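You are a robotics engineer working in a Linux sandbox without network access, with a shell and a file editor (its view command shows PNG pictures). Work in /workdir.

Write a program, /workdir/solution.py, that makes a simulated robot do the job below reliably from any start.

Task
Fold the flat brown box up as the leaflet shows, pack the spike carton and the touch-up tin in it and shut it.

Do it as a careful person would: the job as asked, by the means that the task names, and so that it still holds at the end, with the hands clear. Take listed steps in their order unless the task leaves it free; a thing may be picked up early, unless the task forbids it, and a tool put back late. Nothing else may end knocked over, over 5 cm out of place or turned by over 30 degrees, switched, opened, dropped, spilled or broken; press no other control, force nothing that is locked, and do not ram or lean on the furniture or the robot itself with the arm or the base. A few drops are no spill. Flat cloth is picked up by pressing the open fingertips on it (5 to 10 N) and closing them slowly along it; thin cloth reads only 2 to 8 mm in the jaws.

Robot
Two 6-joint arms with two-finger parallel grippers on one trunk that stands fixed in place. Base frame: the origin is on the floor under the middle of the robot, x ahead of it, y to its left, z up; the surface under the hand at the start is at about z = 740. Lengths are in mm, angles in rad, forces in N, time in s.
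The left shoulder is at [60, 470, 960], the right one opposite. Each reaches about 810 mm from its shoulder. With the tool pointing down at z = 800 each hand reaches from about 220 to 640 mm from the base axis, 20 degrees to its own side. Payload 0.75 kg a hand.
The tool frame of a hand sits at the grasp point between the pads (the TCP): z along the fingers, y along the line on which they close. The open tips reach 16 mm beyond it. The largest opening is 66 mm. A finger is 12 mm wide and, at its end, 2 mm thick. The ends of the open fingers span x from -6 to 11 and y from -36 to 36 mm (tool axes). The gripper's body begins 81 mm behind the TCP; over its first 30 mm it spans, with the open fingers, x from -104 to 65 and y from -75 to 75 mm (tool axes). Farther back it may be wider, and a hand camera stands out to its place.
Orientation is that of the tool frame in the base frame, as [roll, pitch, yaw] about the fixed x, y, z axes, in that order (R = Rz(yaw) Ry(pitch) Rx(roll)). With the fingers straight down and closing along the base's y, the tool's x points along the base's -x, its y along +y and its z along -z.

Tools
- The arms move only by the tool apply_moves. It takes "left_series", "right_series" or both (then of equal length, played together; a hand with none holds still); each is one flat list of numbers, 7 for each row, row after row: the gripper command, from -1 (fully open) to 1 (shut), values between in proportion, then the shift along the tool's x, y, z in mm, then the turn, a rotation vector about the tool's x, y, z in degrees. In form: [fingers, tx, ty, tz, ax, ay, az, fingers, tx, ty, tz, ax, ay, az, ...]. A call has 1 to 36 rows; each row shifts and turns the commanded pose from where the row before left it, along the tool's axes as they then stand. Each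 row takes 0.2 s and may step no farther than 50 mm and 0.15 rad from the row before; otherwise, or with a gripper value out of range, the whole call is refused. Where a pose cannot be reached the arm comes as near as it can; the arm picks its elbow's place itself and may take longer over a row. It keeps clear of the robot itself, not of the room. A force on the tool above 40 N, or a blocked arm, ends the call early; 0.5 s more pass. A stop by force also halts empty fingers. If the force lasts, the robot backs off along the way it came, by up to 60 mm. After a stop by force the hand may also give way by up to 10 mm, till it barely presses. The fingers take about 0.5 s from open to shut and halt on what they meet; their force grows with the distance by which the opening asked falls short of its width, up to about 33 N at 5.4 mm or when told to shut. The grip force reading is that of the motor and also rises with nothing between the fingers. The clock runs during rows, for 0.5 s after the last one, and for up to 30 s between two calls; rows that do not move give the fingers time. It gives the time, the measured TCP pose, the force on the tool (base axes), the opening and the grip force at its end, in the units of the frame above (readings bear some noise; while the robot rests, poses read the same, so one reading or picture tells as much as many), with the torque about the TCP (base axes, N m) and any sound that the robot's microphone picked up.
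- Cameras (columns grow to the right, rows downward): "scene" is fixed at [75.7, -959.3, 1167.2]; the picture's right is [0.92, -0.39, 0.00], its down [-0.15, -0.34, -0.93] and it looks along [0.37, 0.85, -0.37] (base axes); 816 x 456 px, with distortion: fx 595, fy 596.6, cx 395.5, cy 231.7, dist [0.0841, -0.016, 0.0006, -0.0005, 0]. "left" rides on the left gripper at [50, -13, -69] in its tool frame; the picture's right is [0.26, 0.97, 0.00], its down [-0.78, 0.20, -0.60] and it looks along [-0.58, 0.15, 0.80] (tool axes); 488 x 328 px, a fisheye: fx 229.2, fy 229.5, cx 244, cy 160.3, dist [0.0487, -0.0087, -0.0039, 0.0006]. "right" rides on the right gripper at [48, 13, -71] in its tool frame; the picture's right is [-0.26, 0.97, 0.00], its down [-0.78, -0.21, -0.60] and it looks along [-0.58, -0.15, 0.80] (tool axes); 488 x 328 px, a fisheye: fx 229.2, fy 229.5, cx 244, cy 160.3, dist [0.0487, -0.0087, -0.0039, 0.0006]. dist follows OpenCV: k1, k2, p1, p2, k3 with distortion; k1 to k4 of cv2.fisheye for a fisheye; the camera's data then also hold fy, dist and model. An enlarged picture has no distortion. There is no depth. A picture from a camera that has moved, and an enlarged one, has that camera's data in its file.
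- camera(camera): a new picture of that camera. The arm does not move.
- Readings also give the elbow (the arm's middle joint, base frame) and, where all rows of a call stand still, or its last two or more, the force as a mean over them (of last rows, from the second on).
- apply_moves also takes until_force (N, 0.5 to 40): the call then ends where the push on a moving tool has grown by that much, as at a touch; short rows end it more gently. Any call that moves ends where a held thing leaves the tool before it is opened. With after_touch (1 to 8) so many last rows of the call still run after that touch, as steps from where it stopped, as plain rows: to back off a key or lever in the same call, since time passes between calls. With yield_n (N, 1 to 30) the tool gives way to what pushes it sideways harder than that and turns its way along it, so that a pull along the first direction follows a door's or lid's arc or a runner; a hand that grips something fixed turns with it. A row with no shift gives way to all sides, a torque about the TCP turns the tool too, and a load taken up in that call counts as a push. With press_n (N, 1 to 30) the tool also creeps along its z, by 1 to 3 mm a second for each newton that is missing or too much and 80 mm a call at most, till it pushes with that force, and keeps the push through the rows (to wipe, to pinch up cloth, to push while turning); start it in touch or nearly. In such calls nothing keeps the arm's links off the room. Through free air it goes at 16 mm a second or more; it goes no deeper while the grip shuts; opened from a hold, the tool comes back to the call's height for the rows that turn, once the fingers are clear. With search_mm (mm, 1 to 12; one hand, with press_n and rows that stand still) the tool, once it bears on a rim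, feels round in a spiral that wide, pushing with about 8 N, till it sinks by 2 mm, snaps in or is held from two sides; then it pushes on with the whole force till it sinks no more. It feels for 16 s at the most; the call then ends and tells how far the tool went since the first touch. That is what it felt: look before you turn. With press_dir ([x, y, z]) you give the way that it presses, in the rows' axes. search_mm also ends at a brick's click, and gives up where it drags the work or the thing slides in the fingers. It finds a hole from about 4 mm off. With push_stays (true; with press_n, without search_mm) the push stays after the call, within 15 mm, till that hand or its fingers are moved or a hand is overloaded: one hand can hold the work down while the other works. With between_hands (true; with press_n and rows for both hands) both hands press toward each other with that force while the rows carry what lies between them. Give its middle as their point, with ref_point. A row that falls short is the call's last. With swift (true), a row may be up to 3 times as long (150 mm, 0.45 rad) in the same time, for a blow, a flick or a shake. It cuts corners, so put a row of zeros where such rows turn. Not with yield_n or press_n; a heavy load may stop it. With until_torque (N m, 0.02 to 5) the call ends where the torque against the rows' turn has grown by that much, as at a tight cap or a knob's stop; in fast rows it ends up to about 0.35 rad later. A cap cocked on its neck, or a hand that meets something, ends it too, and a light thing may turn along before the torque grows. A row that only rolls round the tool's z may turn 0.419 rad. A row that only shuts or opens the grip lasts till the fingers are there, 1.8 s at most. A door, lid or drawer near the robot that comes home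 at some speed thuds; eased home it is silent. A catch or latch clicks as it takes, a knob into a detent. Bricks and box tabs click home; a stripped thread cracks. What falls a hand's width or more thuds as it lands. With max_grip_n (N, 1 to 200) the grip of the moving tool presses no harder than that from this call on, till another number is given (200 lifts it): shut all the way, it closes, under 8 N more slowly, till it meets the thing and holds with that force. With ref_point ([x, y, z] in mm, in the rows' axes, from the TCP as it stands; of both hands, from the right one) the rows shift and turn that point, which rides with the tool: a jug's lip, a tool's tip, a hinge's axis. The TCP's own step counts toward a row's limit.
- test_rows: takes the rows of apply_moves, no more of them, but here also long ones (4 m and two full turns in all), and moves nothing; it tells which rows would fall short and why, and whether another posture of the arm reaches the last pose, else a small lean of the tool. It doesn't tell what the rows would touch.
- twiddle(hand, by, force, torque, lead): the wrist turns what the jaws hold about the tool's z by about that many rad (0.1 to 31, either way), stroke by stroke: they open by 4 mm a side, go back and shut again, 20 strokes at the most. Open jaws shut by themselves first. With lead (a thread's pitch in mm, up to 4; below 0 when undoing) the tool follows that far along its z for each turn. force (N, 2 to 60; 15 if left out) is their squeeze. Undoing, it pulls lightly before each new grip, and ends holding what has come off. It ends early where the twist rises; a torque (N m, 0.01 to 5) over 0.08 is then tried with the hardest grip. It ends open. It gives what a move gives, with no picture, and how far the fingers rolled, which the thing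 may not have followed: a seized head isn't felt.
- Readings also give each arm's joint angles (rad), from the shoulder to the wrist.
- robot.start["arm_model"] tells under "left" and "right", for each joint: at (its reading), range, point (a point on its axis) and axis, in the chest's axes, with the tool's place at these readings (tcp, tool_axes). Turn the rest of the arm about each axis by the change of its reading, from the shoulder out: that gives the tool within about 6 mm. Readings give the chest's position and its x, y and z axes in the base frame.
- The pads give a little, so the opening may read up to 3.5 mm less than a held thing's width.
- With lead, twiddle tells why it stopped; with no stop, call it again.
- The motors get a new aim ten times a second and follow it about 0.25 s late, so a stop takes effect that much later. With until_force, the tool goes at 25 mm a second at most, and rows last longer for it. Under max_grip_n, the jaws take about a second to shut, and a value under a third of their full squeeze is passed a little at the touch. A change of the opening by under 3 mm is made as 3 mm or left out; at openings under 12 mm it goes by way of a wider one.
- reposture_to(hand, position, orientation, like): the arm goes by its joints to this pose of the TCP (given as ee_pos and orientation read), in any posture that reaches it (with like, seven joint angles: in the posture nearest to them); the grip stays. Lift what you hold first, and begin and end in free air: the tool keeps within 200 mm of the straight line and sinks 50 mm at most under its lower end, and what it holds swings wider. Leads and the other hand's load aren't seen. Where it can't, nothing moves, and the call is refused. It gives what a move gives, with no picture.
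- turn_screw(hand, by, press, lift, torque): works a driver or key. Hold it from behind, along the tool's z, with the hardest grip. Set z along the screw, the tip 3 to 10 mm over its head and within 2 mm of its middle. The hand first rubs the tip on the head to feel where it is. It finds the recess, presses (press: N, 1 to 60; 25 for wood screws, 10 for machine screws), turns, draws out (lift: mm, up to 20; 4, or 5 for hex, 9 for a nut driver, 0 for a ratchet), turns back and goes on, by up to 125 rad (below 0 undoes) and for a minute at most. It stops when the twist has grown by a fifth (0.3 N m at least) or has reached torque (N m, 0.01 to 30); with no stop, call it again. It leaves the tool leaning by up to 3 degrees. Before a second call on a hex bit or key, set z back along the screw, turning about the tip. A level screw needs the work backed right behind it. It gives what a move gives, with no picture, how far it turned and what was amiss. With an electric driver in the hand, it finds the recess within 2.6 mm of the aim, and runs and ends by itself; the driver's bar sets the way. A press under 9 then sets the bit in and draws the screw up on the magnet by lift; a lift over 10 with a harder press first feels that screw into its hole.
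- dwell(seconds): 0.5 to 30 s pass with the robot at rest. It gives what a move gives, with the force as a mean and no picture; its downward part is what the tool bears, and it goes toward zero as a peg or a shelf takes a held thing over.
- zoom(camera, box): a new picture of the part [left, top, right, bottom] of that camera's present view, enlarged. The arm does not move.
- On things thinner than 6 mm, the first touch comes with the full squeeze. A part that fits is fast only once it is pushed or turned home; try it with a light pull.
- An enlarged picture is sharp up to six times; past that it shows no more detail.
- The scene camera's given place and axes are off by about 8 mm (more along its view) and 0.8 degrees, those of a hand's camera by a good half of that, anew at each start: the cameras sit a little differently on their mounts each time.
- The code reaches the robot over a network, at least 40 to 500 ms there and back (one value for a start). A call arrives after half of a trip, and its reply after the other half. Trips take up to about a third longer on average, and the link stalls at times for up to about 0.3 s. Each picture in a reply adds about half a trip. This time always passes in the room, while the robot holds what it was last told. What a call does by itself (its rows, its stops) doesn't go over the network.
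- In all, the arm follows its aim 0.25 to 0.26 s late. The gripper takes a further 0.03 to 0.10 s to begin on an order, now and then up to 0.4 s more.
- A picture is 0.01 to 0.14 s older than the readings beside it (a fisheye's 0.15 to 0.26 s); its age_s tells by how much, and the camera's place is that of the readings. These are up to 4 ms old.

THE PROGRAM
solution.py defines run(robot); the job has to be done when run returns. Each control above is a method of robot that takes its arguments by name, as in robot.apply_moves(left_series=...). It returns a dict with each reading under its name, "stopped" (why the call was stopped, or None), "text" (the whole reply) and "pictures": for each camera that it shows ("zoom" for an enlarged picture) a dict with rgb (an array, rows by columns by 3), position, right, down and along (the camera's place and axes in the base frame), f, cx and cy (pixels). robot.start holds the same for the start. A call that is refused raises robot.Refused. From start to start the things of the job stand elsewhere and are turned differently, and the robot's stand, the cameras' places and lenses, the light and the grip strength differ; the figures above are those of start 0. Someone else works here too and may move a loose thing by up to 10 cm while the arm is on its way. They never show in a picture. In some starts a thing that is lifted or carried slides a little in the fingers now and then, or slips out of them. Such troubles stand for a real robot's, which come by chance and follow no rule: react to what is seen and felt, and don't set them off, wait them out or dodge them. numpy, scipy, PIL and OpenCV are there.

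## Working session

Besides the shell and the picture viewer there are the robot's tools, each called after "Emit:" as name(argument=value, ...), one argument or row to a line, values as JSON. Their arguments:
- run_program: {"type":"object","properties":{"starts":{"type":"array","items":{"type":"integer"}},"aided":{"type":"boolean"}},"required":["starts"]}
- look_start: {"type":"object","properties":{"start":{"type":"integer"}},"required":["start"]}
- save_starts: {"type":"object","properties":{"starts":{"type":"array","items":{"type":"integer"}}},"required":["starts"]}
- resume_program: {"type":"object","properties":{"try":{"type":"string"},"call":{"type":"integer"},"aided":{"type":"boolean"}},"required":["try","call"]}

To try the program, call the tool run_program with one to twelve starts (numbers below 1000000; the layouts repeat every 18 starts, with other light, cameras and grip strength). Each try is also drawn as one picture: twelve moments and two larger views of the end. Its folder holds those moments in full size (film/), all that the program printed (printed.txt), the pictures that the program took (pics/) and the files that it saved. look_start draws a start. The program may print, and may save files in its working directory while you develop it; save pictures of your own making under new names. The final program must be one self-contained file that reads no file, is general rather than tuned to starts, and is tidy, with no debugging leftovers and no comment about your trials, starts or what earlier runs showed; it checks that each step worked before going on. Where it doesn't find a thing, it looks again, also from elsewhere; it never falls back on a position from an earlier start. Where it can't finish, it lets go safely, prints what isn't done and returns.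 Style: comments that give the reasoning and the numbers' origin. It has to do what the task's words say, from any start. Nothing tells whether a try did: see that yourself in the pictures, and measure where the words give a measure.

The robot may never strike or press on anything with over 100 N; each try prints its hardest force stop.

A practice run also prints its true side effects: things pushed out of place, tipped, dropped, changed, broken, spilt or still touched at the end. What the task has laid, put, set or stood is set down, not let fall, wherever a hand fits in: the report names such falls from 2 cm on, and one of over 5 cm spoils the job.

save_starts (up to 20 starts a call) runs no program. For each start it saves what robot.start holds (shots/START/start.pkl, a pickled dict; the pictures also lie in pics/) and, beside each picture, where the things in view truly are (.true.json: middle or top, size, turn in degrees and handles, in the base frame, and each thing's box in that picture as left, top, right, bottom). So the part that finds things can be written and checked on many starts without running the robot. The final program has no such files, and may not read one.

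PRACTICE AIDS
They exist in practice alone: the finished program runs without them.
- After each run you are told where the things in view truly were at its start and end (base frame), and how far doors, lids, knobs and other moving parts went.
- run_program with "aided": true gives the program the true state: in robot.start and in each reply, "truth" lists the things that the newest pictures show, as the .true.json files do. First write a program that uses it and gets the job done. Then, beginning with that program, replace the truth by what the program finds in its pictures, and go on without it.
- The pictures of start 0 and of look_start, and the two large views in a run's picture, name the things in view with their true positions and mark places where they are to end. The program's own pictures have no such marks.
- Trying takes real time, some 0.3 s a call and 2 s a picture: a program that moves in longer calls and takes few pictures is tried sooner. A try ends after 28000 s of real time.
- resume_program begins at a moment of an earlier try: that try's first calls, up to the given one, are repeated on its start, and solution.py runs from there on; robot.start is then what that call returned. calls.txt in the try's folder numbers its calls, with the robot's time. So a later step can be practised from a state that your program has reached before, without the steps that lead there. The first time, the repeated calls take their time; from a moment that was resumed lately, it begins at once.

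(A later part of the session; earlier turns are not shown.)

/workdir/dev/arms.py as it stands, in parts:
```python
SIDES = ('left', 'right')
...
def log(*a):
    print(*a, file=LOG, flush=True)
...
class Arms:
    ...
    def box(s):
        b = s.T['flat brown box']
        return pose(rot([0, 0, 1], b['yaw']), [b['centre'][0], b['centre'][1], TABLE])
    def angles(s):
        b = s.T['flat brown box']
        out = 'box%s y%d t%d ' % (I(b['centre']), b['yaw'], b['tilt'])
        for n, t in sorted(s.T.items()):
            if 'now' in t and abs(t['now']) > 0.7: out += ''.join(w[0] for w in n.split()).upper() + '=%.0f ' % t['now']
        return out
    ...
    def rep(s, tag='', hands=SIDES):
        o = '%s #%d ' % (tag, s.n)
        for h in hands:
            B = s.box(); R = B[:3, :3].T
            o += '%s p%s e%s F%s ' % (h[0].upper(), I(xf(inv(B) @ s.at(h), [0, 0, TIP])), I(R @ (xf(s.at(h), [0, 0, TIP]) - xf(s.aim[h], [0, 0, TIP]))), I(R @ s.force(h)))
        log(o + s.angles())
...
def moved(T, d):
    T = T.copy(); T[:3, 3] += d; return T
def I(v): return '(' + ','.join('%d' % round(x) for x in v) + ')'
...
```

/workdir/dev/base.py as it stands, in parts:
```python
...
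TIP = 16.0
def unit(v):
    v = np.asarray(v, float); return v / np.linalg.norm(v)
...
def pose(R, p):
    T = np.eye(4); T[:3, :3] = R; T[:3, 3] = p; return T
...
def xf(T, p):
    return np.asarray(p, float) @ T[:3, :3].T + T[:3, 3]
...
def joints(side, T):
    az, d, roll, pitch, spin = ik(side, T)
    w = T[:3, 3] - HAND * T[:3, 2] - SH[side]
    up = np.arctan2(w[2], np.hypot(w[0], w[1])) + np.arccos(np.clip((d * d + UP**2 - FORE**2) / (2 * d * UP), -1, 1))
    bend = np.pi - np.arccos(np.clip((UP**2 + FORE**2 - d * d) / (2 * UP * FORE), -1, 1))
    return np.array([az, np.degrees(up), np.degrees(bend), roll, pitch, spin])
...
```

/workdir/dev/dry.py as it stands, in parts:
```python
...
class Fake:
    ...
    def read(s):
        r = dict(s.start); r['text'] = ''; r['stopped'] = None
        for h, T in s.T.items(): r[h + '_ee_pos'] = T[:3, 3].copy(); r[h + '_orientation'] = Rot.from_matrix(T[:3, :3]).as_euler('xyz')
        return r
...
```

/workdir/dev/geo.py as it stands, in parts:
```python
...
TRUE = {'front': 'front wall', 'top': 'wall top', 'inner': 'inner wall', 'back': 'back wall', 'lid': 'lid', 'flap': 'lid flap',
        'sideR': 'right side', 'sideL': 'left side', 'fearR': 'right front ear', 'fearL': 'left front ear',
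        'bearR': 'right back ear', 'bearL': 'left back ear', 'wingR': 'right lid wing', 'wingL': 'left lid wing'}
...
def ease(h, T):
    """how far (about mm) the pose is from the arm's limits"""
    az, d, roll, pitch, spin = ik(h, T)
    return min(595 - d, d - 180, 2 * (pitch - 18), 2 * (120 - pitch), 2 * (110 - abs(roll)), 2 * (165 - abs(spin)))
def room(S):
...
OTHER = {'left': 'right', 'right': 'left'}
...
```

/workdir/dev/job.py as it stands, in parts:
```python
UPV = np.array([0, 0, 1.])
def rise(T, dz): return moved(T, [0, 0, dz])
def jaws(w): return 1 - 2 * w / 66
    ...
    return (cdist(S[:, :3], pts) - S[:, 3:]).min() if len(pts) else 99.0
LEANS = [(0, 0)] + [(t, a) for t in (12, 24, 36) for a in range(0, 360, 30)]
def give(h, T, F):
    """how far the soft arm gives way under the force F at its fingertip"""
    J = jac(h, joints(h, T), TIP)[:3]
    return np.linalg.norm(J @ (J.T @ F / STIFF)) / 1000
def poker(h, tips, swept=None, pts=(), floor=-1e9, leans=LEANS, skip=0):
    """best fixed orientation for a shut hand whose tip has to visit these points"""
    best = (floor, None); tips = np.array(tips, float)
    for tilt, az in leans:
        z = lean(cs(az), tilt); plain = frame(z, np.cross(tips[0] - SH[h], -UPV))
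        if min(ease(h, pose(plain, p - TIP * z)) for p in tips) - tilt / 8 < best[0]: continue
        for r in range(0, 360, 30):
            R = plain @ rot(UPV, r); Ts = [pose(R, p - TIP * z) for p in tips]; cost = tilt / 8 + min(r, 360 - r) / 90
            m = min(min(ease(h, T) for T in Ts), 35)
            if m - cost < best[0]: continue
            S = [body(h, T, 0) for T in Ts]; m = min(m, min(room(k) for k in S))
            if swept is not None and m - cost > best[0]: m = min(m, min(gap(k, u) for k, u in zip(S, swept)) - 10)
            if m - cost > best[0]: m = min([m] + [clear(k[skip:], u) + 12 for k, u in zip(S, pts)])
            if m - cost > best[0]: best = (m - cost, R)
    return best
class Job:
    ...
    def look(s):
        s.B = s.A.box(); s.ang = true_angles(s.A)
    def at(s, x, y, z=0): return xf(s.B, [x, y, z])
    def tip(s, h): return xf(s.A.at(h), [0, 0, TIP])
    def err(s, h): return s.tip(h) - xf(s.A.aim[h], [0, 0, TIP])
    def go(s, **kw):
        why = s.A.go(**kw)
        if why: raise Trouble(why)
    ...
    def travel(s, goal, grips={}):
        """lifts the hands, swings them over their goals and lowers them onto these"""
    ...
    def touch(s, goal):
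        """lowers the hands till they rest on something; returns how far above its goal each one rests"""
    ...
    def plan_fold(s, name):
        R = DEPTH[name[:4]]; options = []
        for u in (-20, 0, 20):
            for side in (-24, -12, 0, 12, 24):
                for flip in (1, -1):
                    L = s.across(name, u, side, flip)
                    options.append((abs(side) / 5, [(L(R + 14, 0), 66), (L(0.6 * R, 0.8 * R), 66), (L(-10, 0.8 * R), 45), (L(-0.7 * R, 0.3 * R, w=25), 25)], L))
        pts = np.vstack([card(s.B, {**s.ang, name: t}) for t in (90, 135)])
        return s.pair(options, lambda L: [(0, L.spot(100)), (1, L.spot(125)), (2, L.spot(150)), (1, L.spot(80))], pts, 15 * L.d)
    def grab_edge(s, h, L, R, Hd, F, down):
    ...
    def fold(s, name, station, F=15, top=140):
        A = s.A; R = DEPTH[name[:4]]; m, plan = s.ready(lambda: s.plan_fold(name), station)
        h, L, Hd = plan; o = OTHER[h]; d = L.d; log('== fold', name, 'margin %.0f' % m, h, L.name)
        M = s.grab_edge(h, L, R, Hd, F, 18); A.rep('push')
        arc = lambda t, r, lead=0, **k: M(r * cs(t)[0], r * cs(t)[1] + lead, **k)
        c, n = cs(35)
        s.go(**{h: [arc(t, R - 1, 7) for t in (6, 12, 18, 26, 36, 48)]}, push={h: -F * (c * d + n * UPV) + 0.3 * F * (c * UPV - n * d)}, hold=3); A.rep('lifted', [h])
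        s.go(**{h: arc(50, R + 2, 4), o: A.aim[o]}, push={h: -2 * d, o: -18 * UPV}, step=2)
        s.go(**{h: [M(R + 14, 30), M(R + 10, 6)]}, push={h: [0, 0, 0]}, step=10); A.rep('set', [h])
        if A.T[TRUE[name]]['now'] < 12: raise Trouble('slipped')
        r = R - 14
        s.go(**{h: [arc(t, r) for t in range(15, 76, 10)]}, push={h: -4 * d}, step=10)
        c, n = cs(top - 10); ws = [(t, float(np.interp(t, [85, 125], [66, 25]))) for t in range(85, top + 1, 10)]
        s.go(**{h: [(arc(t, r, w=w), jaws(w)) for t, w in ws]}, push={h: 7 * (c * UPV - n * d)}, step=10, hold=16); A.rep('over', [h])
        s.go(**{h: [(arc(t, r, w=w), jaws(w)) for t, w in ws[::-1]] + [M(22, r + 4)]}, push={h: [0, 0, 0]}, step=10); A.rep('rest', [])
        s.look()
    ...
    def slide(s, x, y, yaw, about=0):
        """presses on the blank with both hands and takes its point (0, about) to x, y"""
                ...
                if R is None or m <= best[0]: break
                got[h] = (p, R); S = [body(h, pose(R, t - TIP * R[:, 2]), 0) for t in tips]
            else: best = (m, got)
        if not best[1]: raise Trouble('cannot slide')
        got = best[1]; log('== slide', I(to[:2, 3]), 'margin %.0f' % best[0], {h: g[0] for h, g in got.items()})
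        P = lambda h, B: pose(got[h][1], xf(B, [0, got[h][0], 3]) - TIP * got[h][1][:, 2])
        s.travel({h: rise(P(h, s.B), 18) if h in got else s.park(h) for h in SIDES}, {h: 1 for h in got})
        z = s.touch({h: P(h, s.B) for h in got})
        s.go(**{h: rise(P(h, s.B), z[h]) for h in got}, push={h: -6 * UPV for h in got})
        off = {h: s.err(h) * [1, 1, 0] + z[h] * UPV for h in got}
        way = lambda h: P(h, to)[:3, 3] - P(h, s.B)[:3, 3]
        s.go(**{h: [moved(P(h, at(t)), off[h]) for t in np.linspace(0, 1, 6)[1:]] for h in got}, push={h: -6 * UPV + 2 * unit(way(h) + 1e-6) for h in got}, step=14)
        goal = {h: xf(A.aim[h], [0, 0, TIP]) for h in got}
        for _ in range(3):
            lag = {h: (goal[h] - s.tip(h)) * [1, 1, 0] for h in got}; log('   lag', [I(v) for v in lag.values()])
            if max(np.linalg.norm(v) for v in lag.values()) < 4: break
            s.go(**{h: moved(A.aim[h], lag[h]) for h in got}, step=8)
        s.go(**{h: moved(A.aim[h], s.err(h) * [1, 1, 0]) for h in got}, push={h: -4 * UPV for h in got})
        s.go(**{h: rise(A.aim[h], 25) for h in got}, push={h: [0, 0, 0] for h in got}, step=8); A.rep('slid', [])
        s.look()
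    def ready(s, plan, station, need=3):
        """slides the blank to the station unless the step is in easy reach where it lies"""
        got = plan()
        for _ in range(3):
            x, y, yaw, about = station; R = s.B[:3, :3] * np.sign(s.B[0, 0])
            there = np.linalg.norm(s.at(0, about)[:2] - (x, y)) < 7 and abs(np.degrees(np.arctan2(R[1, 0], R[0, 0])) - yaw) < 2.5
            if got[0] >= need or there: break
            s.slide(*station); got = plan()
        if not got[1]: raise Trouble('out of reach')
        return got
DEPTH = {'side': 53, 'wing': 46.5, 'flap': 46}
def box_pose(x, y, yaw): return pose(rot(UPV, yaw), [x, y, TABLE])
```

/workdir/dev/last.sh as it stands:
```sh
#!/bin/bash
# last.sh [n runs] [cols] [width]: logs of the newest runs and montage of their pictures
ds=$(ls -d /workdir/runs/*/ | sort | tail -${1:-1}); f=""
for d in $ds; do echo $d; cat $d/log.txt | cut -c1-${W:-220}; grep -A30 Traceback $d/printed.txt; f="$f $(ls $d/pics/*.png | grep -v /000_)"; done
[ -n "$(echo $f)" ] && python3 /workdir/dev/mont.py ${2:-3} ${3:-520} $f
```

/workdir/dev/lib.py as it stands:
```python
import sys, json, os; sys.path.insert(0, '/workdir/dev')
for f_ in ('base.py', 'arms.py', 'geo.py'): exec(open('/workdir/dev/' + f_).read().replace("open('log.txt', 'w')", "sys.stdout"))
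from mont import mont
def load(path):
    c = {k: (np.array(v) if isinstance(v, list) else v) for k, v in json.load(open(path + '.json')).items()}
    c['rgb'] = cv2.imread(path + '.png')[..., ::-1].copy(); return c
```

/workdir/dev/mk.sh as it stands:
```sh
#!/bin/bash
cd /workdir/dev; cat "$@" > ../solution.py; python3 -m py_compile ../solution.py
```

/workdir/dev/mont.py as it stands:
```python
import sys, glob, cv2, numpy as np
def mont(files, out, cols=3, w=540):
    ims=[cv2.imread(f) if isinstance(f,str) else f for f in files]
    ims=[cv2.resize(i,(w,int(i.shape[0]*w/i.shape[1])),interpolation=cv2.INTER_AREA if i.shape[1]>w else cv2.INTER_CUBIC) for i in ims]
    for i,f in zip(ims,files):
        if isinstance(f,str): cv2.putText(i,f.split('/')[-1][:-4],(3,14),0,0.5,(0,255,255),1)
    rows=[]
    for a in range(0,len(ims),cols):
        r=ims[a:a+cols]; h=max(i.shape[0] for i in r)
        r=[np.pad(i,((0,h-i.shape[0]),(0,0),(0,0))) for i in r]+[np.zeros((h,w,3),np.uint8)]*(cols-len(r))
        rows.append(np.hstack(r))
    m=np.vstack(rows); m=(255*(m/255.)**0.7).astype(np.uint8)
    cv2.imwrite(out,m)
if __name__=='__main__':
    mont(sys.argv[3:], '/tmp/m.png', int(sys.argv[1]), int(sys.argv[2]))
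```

```bash
cd /workdir/dev; sed -i 's/\[(0, L.spot(100)), (1, L.spot(125)), (2, L.spot(150)), (1, L.spot(80))\]/[(0, L.spot(80)), (1, L.spot(100))]/' job.py
cat > e19.py <<'E'
def trial(s, name, tilt, F, extra, down=18, counter=0.4, press=None):
    A = s.A; R = 53; m, plan = s.plan_fold(name)
    if not plan: log('no plan'); return
    h, L0, Hd = plan; o = OTHER[h]; d = L0.d
    L = lambda out, z: L0(out, z, tilt)
    s.travel({h: L(R + 14, 18), o: rise(Hd, 18)}, {h: -1, o: 1})
    z = s.touch({h: L(R + 14, 0), o: Hd})
    s.go(**{o: rise(Hd, z[o]), h: L(R + 14, z[h] + 4)}, push={o: -down * UPV}, step=4, hold=1)
    b0 = s.A.box()[:3, 3]
    s.go(**{h: [L(R + 12, z[h] - 2), L(R - 3, z[h] - 2)]}, push={h: -3 * d}, step=3)
    e = s.err(h); off = (e @ d - 3) * d + z[h] * UPV
    M = lambda *a: moved(L(*a), off); b1 = s.A.box()[:3, 3]
    s.go(**{h: M(R - extra[0], -1), o: A.aim[o]}, push={h: -F * d, o: -down * UPV + counter * F * d}, step=1.5, hold=1)
    b2 = s.A.box()[:3, 3]; out = []
    for k, zz in enumerate((5, 10, 14, 18)):
        s.go(**{h: M(R - extra[0] - extra[1] * (k + 1) / 4, zz)}, step=2.5, **(dict(press_n=press, press_dir=(A.cmd[h][:3, :3].T @ -d).tolist()) if press else {}))
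        out.append('%.0f/%.0f' % (A.T[TRUE[name]]['now'], s.tip(h)[2] - xf(M(R, 0), [0, 0, TIP])[2]))
        if A.T[TRUE[name]]['now'] > 12.5 or s.err(h) @ d < -20: break
    b3 = s.A.box()[:3, 3]
    log(name, h, L0.name, 'm%.0f give%.0f' % (m, give(h, L(R, 0), 15 * d)), 'tilt', tilt, 'F', F, extra, down, counter, press, '| off%.0f' % (e @ d - 3), 'moved', I([(b0 - b) @ d for b in (b1, b2, b3)]), out)
    s.go(**{h: A.aim[h], o: A.aim[o]}, push={h: [0, 0, 0], o: -down * UPV}, hold=2)
    s.go(**{h: M(R + 15, 25), o: A.aim[o]}, push={o: [0, 0, 0]}); s.look()
def run(robot):
    J = Job(robot); A = J.A
    near, far = ('L', 'R') if J.B[0, 0] > 0 else ('R', 'L')
    J.slide(400, -115, 3)
    for args in ((12, 15, (0, 0)), (12, 15, (4, 6)), (20, 15, (4, 6)), (12, 10, (4, 6)), (20, 10, (4, 6)), (28, 10, (4, 6)), (16, 12, (0, 0), 18, 0.4, 10)):
        if abs(J.B[0, 3] - 400) > 12 or abs(J.B[1, 0]) > 0.15: J.slide(400, -115, 3)
        for n in (near, far):
            try: trial(J, 'side' + n, *args)
            except (Trouble, RuntimeError) as e: log('trouble', n, args, e); J.look()
E
./mk.sh base.py arms.py geo.py job.py e19.py && echo ok
```

```text
ok
```

Emit:
run_program(
  starts=[3],
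  aided=true,
)

```text
start 3: the program ran to its end; ended at 243 s after 67 calls; force stops 0; side effects: none; picture: runs/025_start3/film.png
truly, at the start (base frame, mm): flat brown box middle [442.0, 9.0, 742.0], turned -164.0 degrees; spike carton middle [620.0, 271.0, 750.0], turned 24.0 degrees; flat brown box inside top [442.0, 8.0, 743.0], turned -164.0 degrees; touch-up tin middle [347.0, 264.0, 750.0], turned 120.0 degrees; flat brown box right side middle [333.0, -23.0, 742.0], turned to -0.0 degrees (shut 90.0, open 0.0); flat brown box right front ear middle [303.0, 81.0, 742.0], turned to -0.0 degrees (shut 90.0, open 0.0); flat brown box right back ear middle [364.0, -126.0, 742.0], turned to -0.0 degrees (shut 90.0, open 0.0); flat brown box inner wall middle [395.0, 170.0, 742.0], turned to 0.0 degrees (shut 90.0, open 0.0); flat brown box wall top middle [403.0, 142.0, 742.0], turned to -0.0 degrees (shut 90.0, open 0.0); flat brown box front wall middle [411.0, 113.0, 742.0], turned to 0.0 degrees (shut 90.0, open 0.0); flat brown box back wall middle [473.0, -94.0, 742.0], turned to -0.1 degrees (shut 90.0, open 0.0); flat brown box right lid wing middle [404.0, -225.0, 741.0], turned to -0.0 degrees (shut 90.0, open 0.0); flat brown box left front ear middle [520.0, 144.0, 742.0], turned to -0.0 degrees (shut 90.0, open 0.0); flat brown box left side middle [551.0, 41.0, 742.0], turned to -0.0 degrees (shut 90.0, open 0.0); flat brown box lid middle [502.0, -193.0, 741.0], turned to 0.1 degrees (shut 90.0, open 0.0); flat brown box left back ear middle [581.0, -62.0, 742.0], turned to -0.0 degrees (shut 90.0, open 0.0)
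truly, at the end (base frame, mm): flat brown box middle [411.0, -97.0, 741.0], turned -172.0 degrees; spike carton middle [620.0, 271.0, 750.0], turned 24.0 degrees; flat brown box inside top [412.0, -99.0, 743.0], turned -172.0 degrees; touch-up tin middle [347.0, 264.0, 750.0], turned 120.0 degrees; flat brown box left side middle [524.0, -82.0, 742.0], turned to 0.2 degrees (shut 90.0, open 0.0); flat brown box left back ear middle [538.0, -188.0, 742.0], turned to 0.1 degrees (shut 90.0, open 0.0); flat brown box left front ear middle [509.0, 25.0, 742.0], turned to 0.1 degrees (shut 90.0, open 0.0); flat brown box back wall middle [426.0, -204.0, 741.0], turned to 0.0 degrees (shut 90.0, open 0.0); flat brown box front wall middle [397.0, 10.0, 741.0], turned to -0.0 degrees (shut 90.0, open 0.0); flat brown box wall top middle [393.0, 40.0, 742.0], turned to 1.0 degrees (shut 90.0, open 0.0); flat brown box left lid wing middle [542.0, -296.0, 742.0], turned to 0.1 degrees (shut 90.0, open 0.0); flat brown box inner wall middle [389.0, 69.0, 742.0], turned to 0.0 degrees (shut 90.0, open 0.0); flat brown box lid middle [440.0, -306.0, 742.0], turned to 0.0 degrees (shut 90.0, open 0.0); flat brown box right side middle [299.0, -112.0, 742.0], turned to 0.1 degrees (shut 90.0, open 0.0); flat brown box right back ear middle [314.0, -219.0, 742.0], turned to 0.1 degrees (shut 90.0, open 0.0); flat brown box right front ear middle [285.0, -6.0, 742.0], turned to 0.1 degrees (shut 90.0, open 0.0)
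truly, parts that move: flat brown box right side turns from 90 (shut) to 0 (open) degrees: -0 at the start, -0 to 0.1 on the way, 0.1 at the end; flat brown box right front ear turns from 90 (shut) to 0 (open) degrees: -0 at the start, -0 to 0.1 on the way, 0.1 at the end; flat brown box right back ear turns from 90 (shut) to 0 (open) degrees: -0 at the start, -0 to 0.1 on the way, 0.1 at the end; flat brown box inner wall turns from 90 (shut) to 0 (open) degrees: 0 at the start, 0 to 0 on the way, 0 at the end; flat brown box wall top turns from 90 (shut) to 0 (open) degrees: -0 at the start, -0 to 1.2 on the way, 1 at the end; flat brown box front wall turns from 90 (shut) to 0 (open) degrees: 0 at the start, -0.1 to 0.1 on the way, -0 at the end; flat brown box back wall turns from 90 (shut) to 0 (open) degrees: -0.1 at the start, -0.1 to 0 on the way, 0 at the end; flat brown box right lid wing turns from 90 (shut) to 0 (open) degrees: -0 at the start, -0 to 0.2 on the way, 0.2 at the end
```

```bash
cd /workdir; dev/last.sh 1 2>&1 | grep -v '^ *File\|^ *\^\|^ *~\|Traceback'
```

```text
/workdir/runs/025_start3/
== slide (400,-115) margin 34 {'left': -110, 'right': 110}
   lag ['(-12,-11,0)', '(1,-3,0)']
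   lag ['(-12,-9,0)', '(1,-1,0)']
   lag ['(-4,4,0)', '(1,-1,0)']
slid #13 box(411,-97,741) y-172 t0 WT=1 
   !! 17 ['left hand out of reach, approached as far as the arm can: row 3 (row 3: joint 2 at its end (1 is at the shoulder); short by 8.0 mm and 0.0 rad)']
trouble R (12, 15, (0, 0)) reach
   !! 21 ['right hand out of reach, approached as far as the arm can: row 2 (row 2: joint 2 at its end (1 is at the shoulder); short by 8.0 mm and 0.0 rad)']
trouble L (12, 15, (0, 0)) reach
   !! 25 ['left hand out of reach, approached as far as the arm can: row 3 (row 3: joint 2 at its end (1 is at the shoulder); short by 8.0 mm and 0.0 rad)']
trouble R (12, 15, (4, 6)) reach
   !! 29 ['right hand out of reach, approached as far as the arm can: row 3 (row 3: joint 2 at its end (1 is at the shoulder); short by 8.0 mm and 0.0 rad)']
trouble L (12, 15, (4, 6)) reach
   !! 33 ['left hand out of reach, approached as far as the arm can: row 3 (row 3: joint 2 at its end (1 is at the shoulder); short by 13.0 mm and 0.017 rad)']
trouble R (20, 15, (4, 6)) reach
   !! 36 ['right hand out of reach, approached as far as the arm can: row 14 (row 14: joint 2 at its end (1 is at the shoulder); short by 5.0 mm and 0.035 rad)']
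trouble L (20, 15, (4, 6)) reach
   !! 41 ['left hand out of reach, approached as far as the arm can: row 1 (row 1: joint 2 at its end (1 is at the shoulder); short by 6.0 mm and 0.017 rad)']
trouble R (12, 10, (4, 6)) reach
   !! 45 ['right hand out of reach, approached as far as the arm can: row 2 (row 2: joint 2 at its end (1 is at the shoulder); short by 16.0 mm and 0.0 rad)']
trouble L (12, 10, (4, 6)) reach
   !! 49 ['left hand out of reach, approached as far as the arm can: row 3 (row 3: joint 2 at its end (1 is at the shoulder); short by 14.0 mm and 0.017 rad)']
trouble R (20, 10, (4, 6)) reach
   !! 53 ['right hand out of reach, approached as far as the arm can: row 1 (row 1: joint 2 at its end (1 is at the shoulder); short by 9.0 mm and 0.0 rad)']
trouble L (20, 10, (4, 6)) reach
   !! 57 ['left hand out of reach, approached as far as the arm can: row 3 (row 3: joint 2 at its end (1 is at the shoulder); short by 14.0 mm and 0.017 rad)', "right hand out of reach, approached as far as the arm can: 
trouble R (28, 10, (4, 6)) reach
   !! 60 ['right hand out of reach, approached as far as the arm can: row 13 (row 13: joint 2 at its end (1 is at the shoulder); short by 7.0 mm and 0.07 rad)']
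trouble L (28, 10, (4, 6)) reach
   !! 64 ['left hand out of reach, approached as far as the arm can: row 3 (row 3: joint 2 at its end (1 is at the shoulder); short by 7.0 mm and 0.0 rad)']
trouble R (16, 12, (0, 0), 18, 0.4, 10) reach
   !! 67 ['right hand out of reach, approached as far as the arm can: row 12 (row 12: joint 2 at its end (1 is at the shoulder); short by 5.0 mm and 0.035 rad)']
trouble L (16, 12, (0, 0), 18, 0.4, 10) reach
```

```bash
cd /workdir/dev; python3 - <<'E'
exec(open('lib.py').read())
st=pickle.load(open('/workdir/shots/3/start.pkl','rb'))
m=st['arm_model']['left']
print(m.keys() if isinstance(m,dict) else type(m))
for j in m['joints']: print({k:np.round(v,3).tolist() for k,v in j.items()})
T=pose(Rot.from_euler('xyz',st['left_orientation']).as_matrix(),st['left_ee_pos']); print(joints('left',T), np.degrees(st['left_joint angles']) if 'left_joint angles' in st else [k for k in st])
R=pickle.load(open('/workdir/runs/025_start3/rec.pkl','rb'))
for n,cmd,aim,r in R:
    if n in (16,17,20,21):
        for h in SIDES:
            T=pose(Rot.from_euler('xyz',r[h+'_orientation']).as_matrix(),r[h+'_ee_pos'])
            print(n,h,joints(h,cmd[h]),joints(h,T),np.degrees(r[h+'_joint angles']) if h+'_joint angles' in r else '')
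E
```

```text
dict_keys(['at', 'range', 'point', 'axis', 'slides', 'tcp', 'tool_axes'])Traceback (most recent call last):
  File "<stdin>", line 5, in <module>
KeyError: 'joints'
```

```bash
cd /workdir/dev; python3 - <<'E'
exec(open('lib.py').read())
st=pickle.load(open('/workdir/shots/3/start.pkl','rb'))
m=st['arm_model']['left']
print(np.degrees(m['at']), np.degrees(m['range']).round().tolist())
T=pose(Rot.from_euler('xyz',st['left_orientation']).as_matrix(),st['left_ee_pos']); print(joints('left',T), [k for k in st if 'joint' in k])
R=pickle.load(open('/workdir/runs/025_start3/rec.pkl','rb'))
for n,cmd,aim,r in R:
    if n in (16,17,20,21):
        for h in SIDES:
            T=pose(Rot.from_euler('xyz',r[h+'_orientation']).as_matrix(),r[h+'_ee_pos'])
            print(n,h,joints(h,cmd[h]),joints(h,T),[np.degrees(r[k]) for k in r if 'joint' in k and h in k])
E
```

```text
[ 32.2  -6.    0.  102.2  -0.1  84.6  32. ] [[-175.0, 175.0], [-104.0, 70.0], [0.0, 0.0], [2.0, 178.0], [-175.0, 175.0], [-105.0, 126.0], [-175.0, 175.0]]
[-32.2  84.8  90.9   0.   84.6 -32. ] ['left_joint angles', 'right_joint angles']
16 left [ -47.3   11.7   18.9  -36.1   74.1 -126.7] [ -47.3   11.7   19.1  -35.3   74.3 -126.5] [array([ 47.4,  66.9,   0. ,  30.5,  35.3,  74.1, 126.3]), array([300., -40.])]
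16 right [ 64.   54.7  93.2 -14.5  45.1 -25.1] [ 64.   53.9  92.9 -14.2  45.2 -25.1] [array([ 64. ,  24.9,   0. , 104.2, -14.2,  45.1, -25.1]), array([ 200., -150.])]
17 left [ -47.3    6.9   19.   -37.    69.6 -123.4] [ -47.4    8.6   20.6  -36.    69.7 -124. ] [array([ 47.4,  70.2,   0. ,  31.8,  36.1,  69.7, 124. ]), array([290., -50.])]
17 right [ 64.   48.2  94.3 -16.4  38.7 -22.3] [ 64.   48.8  93.9 -16.4  38.6 -22.3] [array([ 64. ,  30. ,   0. , 105.1, -16.4,  38.6, -22.4]), array([ 190., -150.])]
20 left [-64.5  19.   33.4  26.6  47.3   6.2] [-64.7  19.8  35.7  26.6  46.5   5.4] [array([ 64.7,  59.1,   0. ,  46.7, -26.5,  46.6,  -5.5]), array([ 170., -180.])]
20 right [ 28.3   7.1   6.5  26.3  94.1 109.1] [ 28.3   8.3  10.4  26.2  92.5 108. ] [array([ 28.3,  70.4,   0. ,  21.7,  26.2,  92.4, 107.9]), array([  60., -280.])]
21 left [-64.5  14.   33.5  28.9  42.8   2.6] [-64.6  16.6  36.1  28.2  43.1   3.2] [array([ 64.6,  62.2,   0. ,  47.3, -28.3,  43.1,  -3.2]), array([ 170., -170.])]
21 right [ 28.3   4.6  11.2  26.2  87.8 105.9] [ 28.3   8.3  15.3  26.1  87.9 106. ] [array([ 28.3,  70.5,   0. ,  26.6,  26.2,  87.8, 105.8]), array([  70., -280.])]
```

```bash
cd /workdir/dev
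python3 - <<'E'
s=open('geo.py').read()
s=s.replace("    return min(595 - d, d - 180,","    return min(595 - d, 6 * (joints(h, T)[1] - 11), d - 180,")
open('geo.py','w').write(s)
s=open('job.py').read()
s=s.replace("push={h: -6 * UPV for h in got})\n        off","push={h: -9 * UPV for h in got})\n        off").replace("push={h: -6 * UPV + 2 * unit","push={h: -9 * UPV + 3 * unit")
open('job.py','w').write(s)
E
cat > /tmp/map2.py <<'E'
exec(open('/workdir/dev/lib.py').read()); exec(open('/workdir/dev/job.py').read())
J=Job.__new__(Job)
def f(p): return '%3.0f%s '%(p[0],p[1][0][0] if p[1] else '-')
if sys.argv[1]=='far':
  for yaw in (-10,0,10,20):
    for x in (340,360,380):
      o='far yaw%d x%d: '%(yaw,x)
      for y in (-180,-150,-120,-90,-60):
        J.B=box_pose(x,y,yaw); J.ang={'sideL':75}; o+='y%d'%y+f(J.plan_fold('sideR'))
      print(o,flush=True)
else:
  for yaw in (0,12,24,36):
    for x in (400,425,450):
      o='near yaw%d x%d: '%(yaw,x)
      for y in (-120,-80,-40,0,40,80):
        J.B=box_pose(x,y,yaw); J.ang={}; o+='y%d'%y+f(J.plan_fold('sideL'))
      print(o,flush=True)
E
(timeout 550 python3 /tmp/map2.py far > /tmp/a.txt &  timeout 550 python3 /tmp/map2.py near > /tmp/b.txt; wait); cat /tmp/a.txt /tmp/b.txt
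```

```text
far yaw-10 x340: y-180  8r y-150 11r y-120 11r y-90  8r y-60  1r 
far yaw-10 x360: y-180  8r y-150 12r y-120 11r y-90  5r y-60 -1r 
far yaw-10 x380: y-180  8r y-150 10r y-120  8r y-90  3r y-60 -4r 
far yaw0 x340: y-180  4r y-150 10r y-120 10r y-90 10r y-60  5r 
far yaw0 x360: y-180 10r y-150 10r y-120 10r y-90 10r y-60  3r 
far yaw0 x380: y-180 10r y-150 11r y-120 10r y-90  8r y-60  1r 
far yaw10 x340: y-180  2r y-150  7r y-120  6r y-90  4r y-60  5r 
far yaw10 x360: y-180-13r y-150  8r y-120  8r y-90  5r y-60  5r 
far yaw10 x380: y-180  8r y-150  8r y-120  8r y-90  4r y-60-15- 
far yaw20 x340: y-180 -9r y-150  7r y-120  7r y-90  6r y-60-15- 
far yaw20 x360: y-180  2r y-150  6r y-120  6r y-90-15- y-60-15- 
far yaw20 x380: y-180  3r y-150  3r y-120-15- y-90-15- y-60-15- 
near yaw0 x400: y-120-10r y-80-10r y-40  2r y0  2r y40  2l y80-10l 
near yaw0 x425: y-120-11r y-80-11r y-40 -6r y0 -1l y40 -6l y80-11l 
near yaw0 x450: y-120-15- y-80-12r y-40-13r y0-10l y40-13l y80-12l 
near yaw12 x400: y-120-15- y-80 -5r y-40  2r y0  4r y40  5r y80 -0r 
near yaw12 x425: y-120-15- y-80-15- y-40  3r y0  6r y40  7r y80  1r 
near yaw12 x450: y-120-15- y-80-15- y-40 -5r y0  8r y40  4r y80 -0r 
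near yaw24 x400: y-120-12r y-80 -6r y-40 -0r y0  2r y40  4r y80  9r 
near yaw24 x425: y-120-14r y-80-15r y-40 -0r y0  3r y40  6r y80 12r 
near yaw24 x450: y-120-15- y-80-15- y-40-12r y0  5r y40 11r y80 13r 
near yaw36 x400: y-120 11r y-80 11r y-40 11r y0 15r y40  5r y80 15r 
near yaw36 x425: y-120  0r y-80  1r y-40 -1r y0  0r y40  6r y80 14r 
near yaw36 x450: y-120 -1r y-80-15- y-40-15- y0 -1r y40 13r y80 13r 
```

```bash
cd /workdir/dev; python3 - <<'E'
s=open('job.py').read()
s=s.replace("for u in (-20, 0, 20):","for u in (-36, 0, 36):")
s=s.replace("[(L(R + 14, 0), 66), (L(0.6 * R, 0.8 * R), 66), (L(-10, 0.8 * R), 45), (L(-0.7 * R, 0.3 * R, w=25), 25)]","[(L(R + 10, 0), 66), (L(0.6 * R, 0.8 * R), 66), (L(-10, 0.8 * R, 22, 45), 45), (L(-0.6 * R, 0.4 * R, 30, 25), 25)]")
s=s.replace("(arc(t, r, w=w), jaws(w))","(arc(t, r, tilt=np.interp(t, [75, 135], [12, 30]), w=w), jaws(w))")
s=s.replace("[(0, L.spot(80)), (1, L.spot(100))]","[(0, L.spot(80)), (1, L.spot(100)), (3, L.spot(95, 15)), (3, L.spot(95, -15))]")
s=s.replace("for t in (12, 24, 36) for","for t in (12, 24, 36, 44) for").replace("cost = tilt / 8 +","cost = tilt / 12 +").replace("- tilt / 8 <","- tilt / 12 <")
open('job.py','w').write(s)
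E
(timeout 570 python3 /tmp/map2.py far > /tmp/a.txt &  timeout 570 python3 /tmp/map2.py near > /tmp/b.txt; wait); cat /tmp/a.txt /tmp/b.txt
```

```text
far yaw-10 x340: y-180 14r y-150 15r y-120 17r y-90 11r y-60  5r 
far yaw-10 x360: y-180 12r y-150 13r y-120 15r y-90  9r y-60  3r 
far yaw-10 x380: y-180 -0r y-150 11r y-120 13r y-90  7r y-60  0r 
far yaw0 x340: y-180 13r y-150 18r y-120 20r y-90 15r y-60  9r 
far yaw0 x360: y-180 13r y-150 18r y-120 19r y-90 14r y-60  7r 
far yaw0 x380: y-180  1r y-150 16r y-120 18r y-90 12r y-60  5r 
far yaw10 x340: y-180 15r y-150 15r y-120 16r y-90 16r y-60 15r 
far yaw10 x360: y-180 13r y-150 18r y-120 18r y-90 14r y-60 14r 
far yaw10 x380: y-180 15r y-150 18r y-120 15r y-90 14r y-60-10r 
far yaw20 x340: y-180 13r y-150 21r y-120 22r y-90 14r y-60 -2r 
far yaw20 x360: y-180 12r y-150 18r y-120 17r y-90 -2r y-60-15- 
far yaw20 x380: y-180 16r y-150  9r y-120 -6r y-90-15- y-60-15- 
near yaw0 x400: y-120  6r y-80  7r y-40  6r y0  6r y40  6l y80  7l 
near yaw0 x425: y-120  9r y-80 11r y-40 10r y0  8l y40 10l y80 11l 
near yaw0 x450: y-120  9r y-80 10r y-40 10r y0  7l y40 10l y80 10l 
near yaw12 x400: y-120 11r y-80 11r y-40 11r y0 18r y40 11r y80  4l 
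near yaw12 x425: y-120 13r y-80 14r y-40 14r y0 13r y40 11r y80  8l 
near yaw12 x450: y-120 14r y-80 15r y-40 15r y0 14r y40 11r y80  5l 
near yaw24 x400: y-120  8r y-80 14r y-40 15r y0 20r y40 25r y80 17r 
near yaw24 x425: y-120 14r y-80 17r y-40 22r y0 23r y40 24r y80 17r 
near yaw24 x450: y-120 15r y-80 17r y-40 22r y0 20r y40 20r y80 17r 
near yaw36 x400: y-120  7r y-80 16r y-40 17r y0 24r y40 27r y80 28r 
near yaw36 x425: y-120 15r y-80 20r y-40 23r y0 27r y40 27r y80 27r 
near yaw36 x450: y-120 20r y-80 20r y-40 23r y0 27r y40 27r y80 28r 
```

```bash
cd /workdir/dev; python3 - <<'E'
s=open('e19.py').read()
a=s.index("    J.slide(400, -115, 3)\n    for")
s=s[:a]+'''    for n, st in ((near, (415, -90, 8, 0)), (far, (375, -125, 4, 0))):
        for args in ((12, 15, (0, 0)), (12, 15, (4, 6)), (20, 15, (4, 6)), (12, 10, (4, 6)), (20, 10, (4, 6)), (16, 12, (0, 0), 18, 0.4, 10)):
            try:
                J.ready(lambda: J.plan_fold('side' + n), st, 9); trial(J, 'side' + n, *args)
            except (Trouble, RuntimeError) as e: log('trouble', n, args, e); J.look()
'''
open('e19.py','w').write(s)
E
./mk.sh base.py arms.py geo.py job.py e19.py && echo ok
```

```text
ok
```

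Emit:
run_program(
  starts=[3],
  aided=true,
)

```text
start 3: the program ran to its end; ended at 332 s after 211 calls; force stops 0; side effects: none; picture: runs/026_start3/film.png
truly, at the start (base frame, mm): flat brown box middle [442.0, 9.0, 742.0], turned -164.0 degrees; spike carton middle [620.0, 271.0, 750.0], turned 24.0 degrees; flat brown box inside top [442.0, 8.0, 743.0], turned -164.0 degrees; touch-up tin middle [347.0, 264.0, 750.0], turned 120.0 degrees; flat brown box right side middle [333.0, -23.0, 742.0], turned to -0.0 degrees (shut 90.0, open 0.0); flat brown box right front ear middle [303.0, 81.0, 742.0], turned to -0.0 degrees (shut 90.0, open 0.0); flat brown box right back ear middle [364.0, -126.0, 742.0], turned to -0.0 degrees (shut 90.0, open 0.0); flat brown box inner wall middle [395.0, 170.0, 742.0], turned to 0.0 degrees (shut 90.0, open 0.0); flat brown box wall top middle [403.0, 142.0, 742.0], turned to -0.0 degrees (shut 90.0, open 0.0); flat brown box front wall middle [411.0, 113.0, 742.0], turned to 0.0 degrees (shut 90.0, open 0.0); flat brown box back wall middle [473.0, -94.0, 742.0], turned to -0.1 degrees (shut 90.0, open 0.0); flat brown box right lid wing middle [404.0, -225.0, 741.0], turned to -0.0 degrees (shut 90.0, open 0.0); flat brown box left front ear middle [520.0, 144.0, 742.0], turned to -0.0 degrees (shut 90.0, open 0.0); flat brown box left side middle [551.0, 41.0, 742.0], turned to -0.0 degrees (shut 90.0, open 0.0); flat brown box lid middle [502.0, -193.0, 741.0], turned to 0.1 degrees (shut 90.0, open 0.0); flat brown box left back ear middle [581.0, -62.0, 742.0], turned to -0.0 degrees (shut 90.0, open 0.0)
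truly, at the end (base frame, mm): flat brown box middle [352.0, -93.0, 741.0], turned -176.0 degrees; spike carton middle [620.0, 271.0, 750.0], turned 24.0 degrees; flat brown box inside top [353.0, -95.0, 743.0], turned -176.0 degrees; touch-up tin middle [347.0, 264.0, 750.0], turned 120.0 degrees; flat brown box left side middle [465.0, -85.0, 742.0], turned to 0.0 degrees (shut 90.0, open 0.0); flat brown box left back ear middle [473.0, -193.0, 742.0], turned to 0.3 degrees (shut 90.0, open 0.0); flat brown box back wall middle [360.0, -201.0, 742.0], turned to 0.0 degrees (shut 90.0, open 0.0); flat brown box right side middle [240.0, -101.0, 742.0], turned to 0.3 degrees (shut 90.0, open 0.0); flat brown box right back ear middle [247.0, -208.0, 742.0], turned to 0.3 degrees (shut 90.0, open 0.0); flat brown box front wall middle [345.0, 15.0, 742.0], turned to 0.1 degrees (shut 90.0, open 0.0); flat brown box left front ear middle [458.0, 22.0, 742.0], turned to 0.3 degrees (shut 90.0, open 0.0); flat brown box right front ear middle [232.0, 6.0, 742.0], turned to 0.3 degrees (shut 90.0, open 0.0); flat brown box wall top middle [343.0, 45.0, 742.0], turned to 0.1 degrees (shut 90.0, open 0.0); flat brown box left lid wing middle [469.0, -300.0, 742.0], turned to 0.3 degrees (shut 90.0, open 0.0); flat brown box lid middle [367.0, -304.0, 742.0], turned to -0.0 degrees (shut 90.0, open 0.0); flat brown box inner wall middle [341.0, 74.0, 742.0], turned to -0.0 degrees (shut 90.0, open 0.0)
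truly, parts that move: flat brown box right side turns from 90 (shut) to 0 (open) degrees: -0 at the start, -0 to 12 on the way, 0.3 at the end; flat brown box right front ear turns from 90 (shut) to 0 (open) degrees: -0 at the start, -0 to 0.4 on the way, 0.3 at the end; flat brown box right back ear turns from 90 (shut) to 0 (open) degrees: -0 at the start, -0 to 0.3 on the way, 0.3 at the end; flat brown box inner wall turns from 90 (shut) to 0 (open) degrees: 0 at the start, 0 to 0 on the way, -0 at the end; flat brown box wall top turns from 90 (shut) to 0 (open) degrees: -0 at the start, -0.1 to 1.3 on the way, 0.1 at the end; flat brown box front wall turns from 90 (shut) to 0 (open) degrees: 0 at the start, -0.1 to 0.5 on the way, 0.1 at the end; flat brown box back wall turns from 90 (shut) to 0 (open) degrees: -0.1 at the start, -0.1 to 0.2 on the way, 0 at the end; flat brown box right lid wing turns from 90 (shut) to 0 (open) degrees: -0 at the start, -0 to 0.3 on the way, 0.3 at the end
```

```bash
cd /workdir; dev/last.sh 1 2>&1 | grep -v '^ *File\|^ *\^\|^ *~\|Traceback'
```

```text
/workdir/runs/026_start3/
sideR right (-36, 0, 1) m17 give52 tilt 12 F 15 (0, 0) 18 0.4 None | off-2 moved (0,2,2) ['0/1', '4/4', '8/8', '0/19']
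sideR right (-36, 0, 1) m19 give50 tilt 12 F 15 (4, 6) 18 0.4 None | off-0 moved (0,3,4) ['2/3', '4/4', '6/6', '9/8']
sideR right (-36, 0, 1) m20 give45 tilt 20 F 15 (4, 6) 18 0.4 None | off-1 moved (0,4,6) ['0/1', '3/3', '5/4', '9/9']
sideR right (-36, 0, 1) m20 give46 tilt 12 F 10 (4, 6) 18 0.4 None | off-1 moved (0,0,0) ['2/2', '3/3', '6/5', '10/9']
sideR right (0, 0, -1) m20 give49 tilt 20 F 10 (4, 6) 18 0.4 None | off-1 moved (0,3,5) ['2/2', '3/3', '4/4', '8/7']
sideR right (0, 0, -1) m21 give51 tilt 16 F 12 (0, 0) 18 0.4 10 | off-1 moved (-1,0,5) ['3/4', '5/5', '8/8', '12/11']
== slide (375,-125) margin 32 {'left': -110, 'right': 170}
   lag ['(-10,-16,0)', '(8,2,0)']
   lag ['(-9,-1,0)', '(8,3,0)']
   lag ['(-3,3,0)', '(-2,3,0)']
slid #103 box(393,-102,741) y-167 t0 WT=1 
== slide (375,-125) margin 34 {'left': -110, 'right': 110}
   lag ['(-4,-8,0)', '(0,-1,0)']
   lag ['(-5,-3,0)', '(0,0,0)']
   lag ['(-5,-3,0)', '(0,0,0)']
slid #116 box(389,-103,742) y-168 t0 WT=1 
== slide (375,-125) margin 34 {'left': -110, 'right': 110}
   lag ['(-3,-6,0)', '(-1,-1,0)']
   lag ['(-4,-4,0)', '(1,1,0)']
   lag ['(-4,-3,0)', '(1,1,0)']
slid #129 box(386,-103,742) y-169 t0 WT=1 
sideL right (36, 24, 1) m12 give43 tilt 12 F 15 (0, 0) 18 0.4 None | off-1 moved (0,0,2) ['1/1', '6/5', '8/7', '12/11']
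sideL right (36, 24, 1) m17 give44 tilt 12 F 15 (4, 6) 18 0.4 None | off-2 moved (0,3,8) ['4/3', '9/8', '13/12']
sideL right (36, 24, 1) m22 give44 tilt 20 F 15 (4, 6) 18 0.4 None | off-6 moved (3,9,0) ['0/-2']
sideL right (36, 24, 1) m18 give48 tilt 12 F 10 (4, 6) 18 0.4 None | off-2 moved (0,0,4) ['4/4', '9/8', '13/12']
sideL right (36, 24, 1) m19 give48 tilt 20 F 10 (4, 6) 18 0.4 None | off-3 moved (0,2,4) ['6/4', '10/9', '14/12']
sideL right (36, 24, 1) m18 give49 tilt 16 F 12 (0, 0) 18 0.4 10 | off1 moved (0,1,4) ['4/4', '7/7', '10/10', '14/13']
```

```bash
cd /workdir/dev; cat > rec.py <<'E'
"""rec.py RUN FROM TO: measured tips, commanded offsets and the true box per call"""
exec(open('/workdir/dev/lib.py').read())
import glob
R=pickle.load(open(glob.glob('/workdir/runs/%s*/rec.pkl'%sys.argv[1])[-1],'rb'))
for n,cmd,aim,r in R:
    if int(sys.argv[2])<=n<=int(sys.argv[3]):
        b=[t for t in r.get('truth') or [] if t['name']=='flat brown box']; o='%d '%n
        for h in SIDES:
            T=pose(Rot.from_euler('xyz',r[h+'_orientation']).as_matrix(),r[h+'_ee_pos']); p=xf(T,[0,0,16])
            o+='%s %s c%s F%s '%(h[0],I(p-[0,0,740]),I(xf(cmd[h],[0,0,16])-p),I(r[h+'_ft_force']))
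        print(o,(I(b[0]['centre']),b[0]['yaw']) if b else '')
E
python3 rec.py 026 93 116
```

```text
93 l (403,139,21) c(-3,-2,-3) F(0,0,2) r (543,-108,18) c(-9,-5,-1) F(-5,-5,2)  ('(455,39,741)', -153.0)
94 l (401,141,5) c(0,-5,0) F(-3,4,4) r (538,-111,8) c(-12,-6,-2) F(0,0,3)  ('(456,40,741)', -153.0)
95 l (402,141,4) c(0,-5,-4) F(-7,8,12) r (539,-110,8) c(-13,-6,-7) F(0,0,5)  ('(456,40,741)', -153.0)
96 l (403,140,4) c(-1,-4,-9) F(-8,9,19) r (540,-111,8) c(-14,-5,-7) F(2,0,4)  ('(458,39,742)', -153.0)
97 l (403,139,4) c(-6,0,-5) F(2,-1,10) r (536,-113,8) c(-23,-8,-12) F(10,9,6)  ('(457,38,742)', -153.0)
98 l (375,3,4) c(-31,-23,-12) F(-6,21,22) r (383,-297,7) c(-15,-17,-4) F(4,6,2)  ('(396,-108,742)', -170.0)
99 l (375,-12,4) c(-41,-23,-13) F(2,14,17) r (383,-298,6) c(-6,-13,-7) F(-15,-5,23)  ('(396,-108,742)', -170.0)
100 l (368,-16,5) c(-42,-20,-7) F(9,-1,10) r (393,-299,6) c(-8,-10,-7) F(-12,-6,23)  ('(397,-108,742)', -168.0)
101 l (360,-18,5) c(-36,-15,-7) F(9,-6,8) r (394,-298,6) c(-12,-6,-7) F(-8,-4,20)  ('(395,-108,742)', -167.0)
102 l (359,-18,5) c(-2,0,-1) F(1,-2,6) r (389,-299,7) c(-15,-9,1) F(5,4,0)  ('(394,-108,742)', -167.0)
103 l (357,-13,18) c(2,-9,19) F(0,-1,-4) r (388,-302,30) c(-11,-7,5) F(3,3,-5)  ('(393,-102,741)', -167.0)
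104 l (359,-15,59) c(0,-8,19) F(1,-1,-4) r (387,-302,67) c(-6,-3,7) F(0,0,-5)  ('(393,-102,741)', -167.0)
105 l (366,8,59) c(1,-5,16) F(5,-10,-2) r (412,-213,65) c(-7,-6,0) F(-5,-4,1)  ('(393,-102,741)', -167.0)
106 l (368,7,21) c(-1,-1,-4) F(0,-1,1) r (413,-213,20) c(-12,-8,-5) F(1,1,2)  ('(393,-102,741)', -167.0)
107 l (367,8,4) c(0,-3,-1) F(-2,4,3) r (414,-213,5) c(-10,-6,-2) F(-2,-1,2)  ('(393,-102,741)', -167.0)
108 l (368,6,4) c(-1,-2,-5) F(-7,10,11) r (414,-213,2) c(-10,-6,-3) F(-6,-6,9)  ('(393,-102,741)', -167.0)
109 l (368,6,4) c(-1,-2,-9) F(-10,15,17) r (414,-213,2) c(-10,-6,-8) F(-10,-7,18)  ('(393,-102,741)', -167.0)
110 l (368,6,4) c(-6,2,-8) F(3,-6,10) r (414,-213,2) c(-13,-8,-4) F(1,0,10)  ('(393,-102,741)', -167.0)
111 l (371,-6,4) c(-22,-15,-12) F(-5,17,18) r (379,-238,2) c(-20,-14,-5) F(9,6,5)  ('(391,-108,741)', -168.0)
112 l (372,-11,4) c(-27,-18,-12) F(-3,16,19) r (379,-238,3) c(-19,-14,-5) F(9,6,5)  ('(391,-109,741)', -168.0)
113 l (372,-11,4) c(-31,-21,-12) F(-4,20,20) r (379,-238,3) c(-19,-14,-5) F(7,5,5)  ('(391,-109,741)', -168.0)
114 l (372,-11,4) c(-36,-23,-12) F(-5,21,21) r (378,-238,3) c(-18,-13,-5) F(5,3,4)  ('(391,-109,741)', -168.0)
115 l (372,-11,4) c(-3,-2,-1) F(2,-3,10) r (377,-239,3) c(-13,-7,-1) F(-1,0,2)  ('(391,-109,741)', -169.0)
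116 l (370,-8,17) c(2,-9,20) F(1,-2,-3) r (374,-241,22) c(-5,-2,9) F(1,0,-3)  ('(389,-103,742)', -168.0)
```

```bash
cd /workdir/dev
python3 - <<'E'
s=open('job.py').read()
a=s.index("        s.go(**{h: rise(P(h, s.B), z[h]) for h in got}, push={h: -9"); b=s.index("    def ready(")
s=s[:a]+'''        press = dict(press_n=PRESS)
        s.go(**{h: A.aim[h] for h in got}, hold=4, **press)
        off = {h: s.err(h) * [1, 1, 0] + (A.aim[h] - P(h, s.B))[:3, 3] for h in got}
        way = lambda h: P(h, to)[:3, 3] - P(h, s.B)[:3, 3]
        s.go(**{h: [moved(P(h, at(t)), off[h]) for t in np.linspace(0, 1, 6)[1:]] for h in got}, push={h: 3 * unit(way(h) + 1e-6) for h in got}, step=8, **press)
        goal = {h: xf(A.aim[h], [0, 0, TIP]) for h in got}
        for _ in range(3):
            lag = {h: (goal[h] - s.tip(h)) * [1, 1, 0] for h in got}; log('   lag', A.n, [I(v) for v in lag.values()], A.angles())
            if max(np.linalg.norm(v) for v in lag.values()) < 4: break
            s.go(**{h: moved(A.aim[h], lag[h]) for h in got}, step=4, hold=2, **press)
        s.go(**{h: moved(A.aim[h], s.err(h) * [1, 1, 0]) for h in got}, push={h: [0, 0, 0] for h in got})
        s.go(**{h: rise(A.aim[h], 30) for h in got}, step=8); A.rep('slid', [])
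        s.look()
'''+s[b:]
s=s.replace("DEPTH = {","PRESS = 5\nDEPTH = {")
open('job.py','w').write(s)
E
cat > e20.py <<'E'
def run(robot):
    J = Job(robot); A = J.A
    J.slide(415, -90, 8); J.slide(375, -125, 0); J.slide(400, -60, 20)
E
./mk.sh base.py arms.py geo.py job.py e20.py && echo ok; grep -n "cmd" arms.py | head -20
```

```text
ok
15:        s.cmd = {h: s.at(h) for h in SIDES}; s.grip = {h: -1.0 for h in SIDES}; s.n = 0
16:        s.load = {h: np.zeros(3) for h in SIDES}; s.aim = dict(s.cmd); s.fr = {h: np.zeros(6) for h in SIDES}; s.bias = {h: np.zeros(6) for h in SIDES}
62:        cmds = []; last = dict(s.cmd)
71:            cmds += [{h: (between(last[h], now[h], (i + 1) / n), rows[h][k][1]) for h in way} for i in range(n)]; last = now
72:        for a in range(0, len(cmds), 36):
74:            for row in cmds[a:a + 36]:
76:                    D = inv(s.cmd[h]) @ T; s.cmd[h] = T; s.grip[h] = gr
80:            REC.append((s.n, dict(s.cmd), dict(s.aim), {k: v for k, v in r.items() if k != 'pictures'})); pickle.dump(REC, open('rec.pkl', 'wb'))
83:                for h in way: s.aim[h] = s.cmd[h] = s.at(h); s.fr[h] = np.zeros(6); s.load[h] = np.zeros(3)
99:        pickle.dump({k: getattr(s, k) for k in 'load cmd aim fr bias grip n scene T'.split()}, open(name + '.pkl', 'wb')); log('saved', name, 'at call', s.n)
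```

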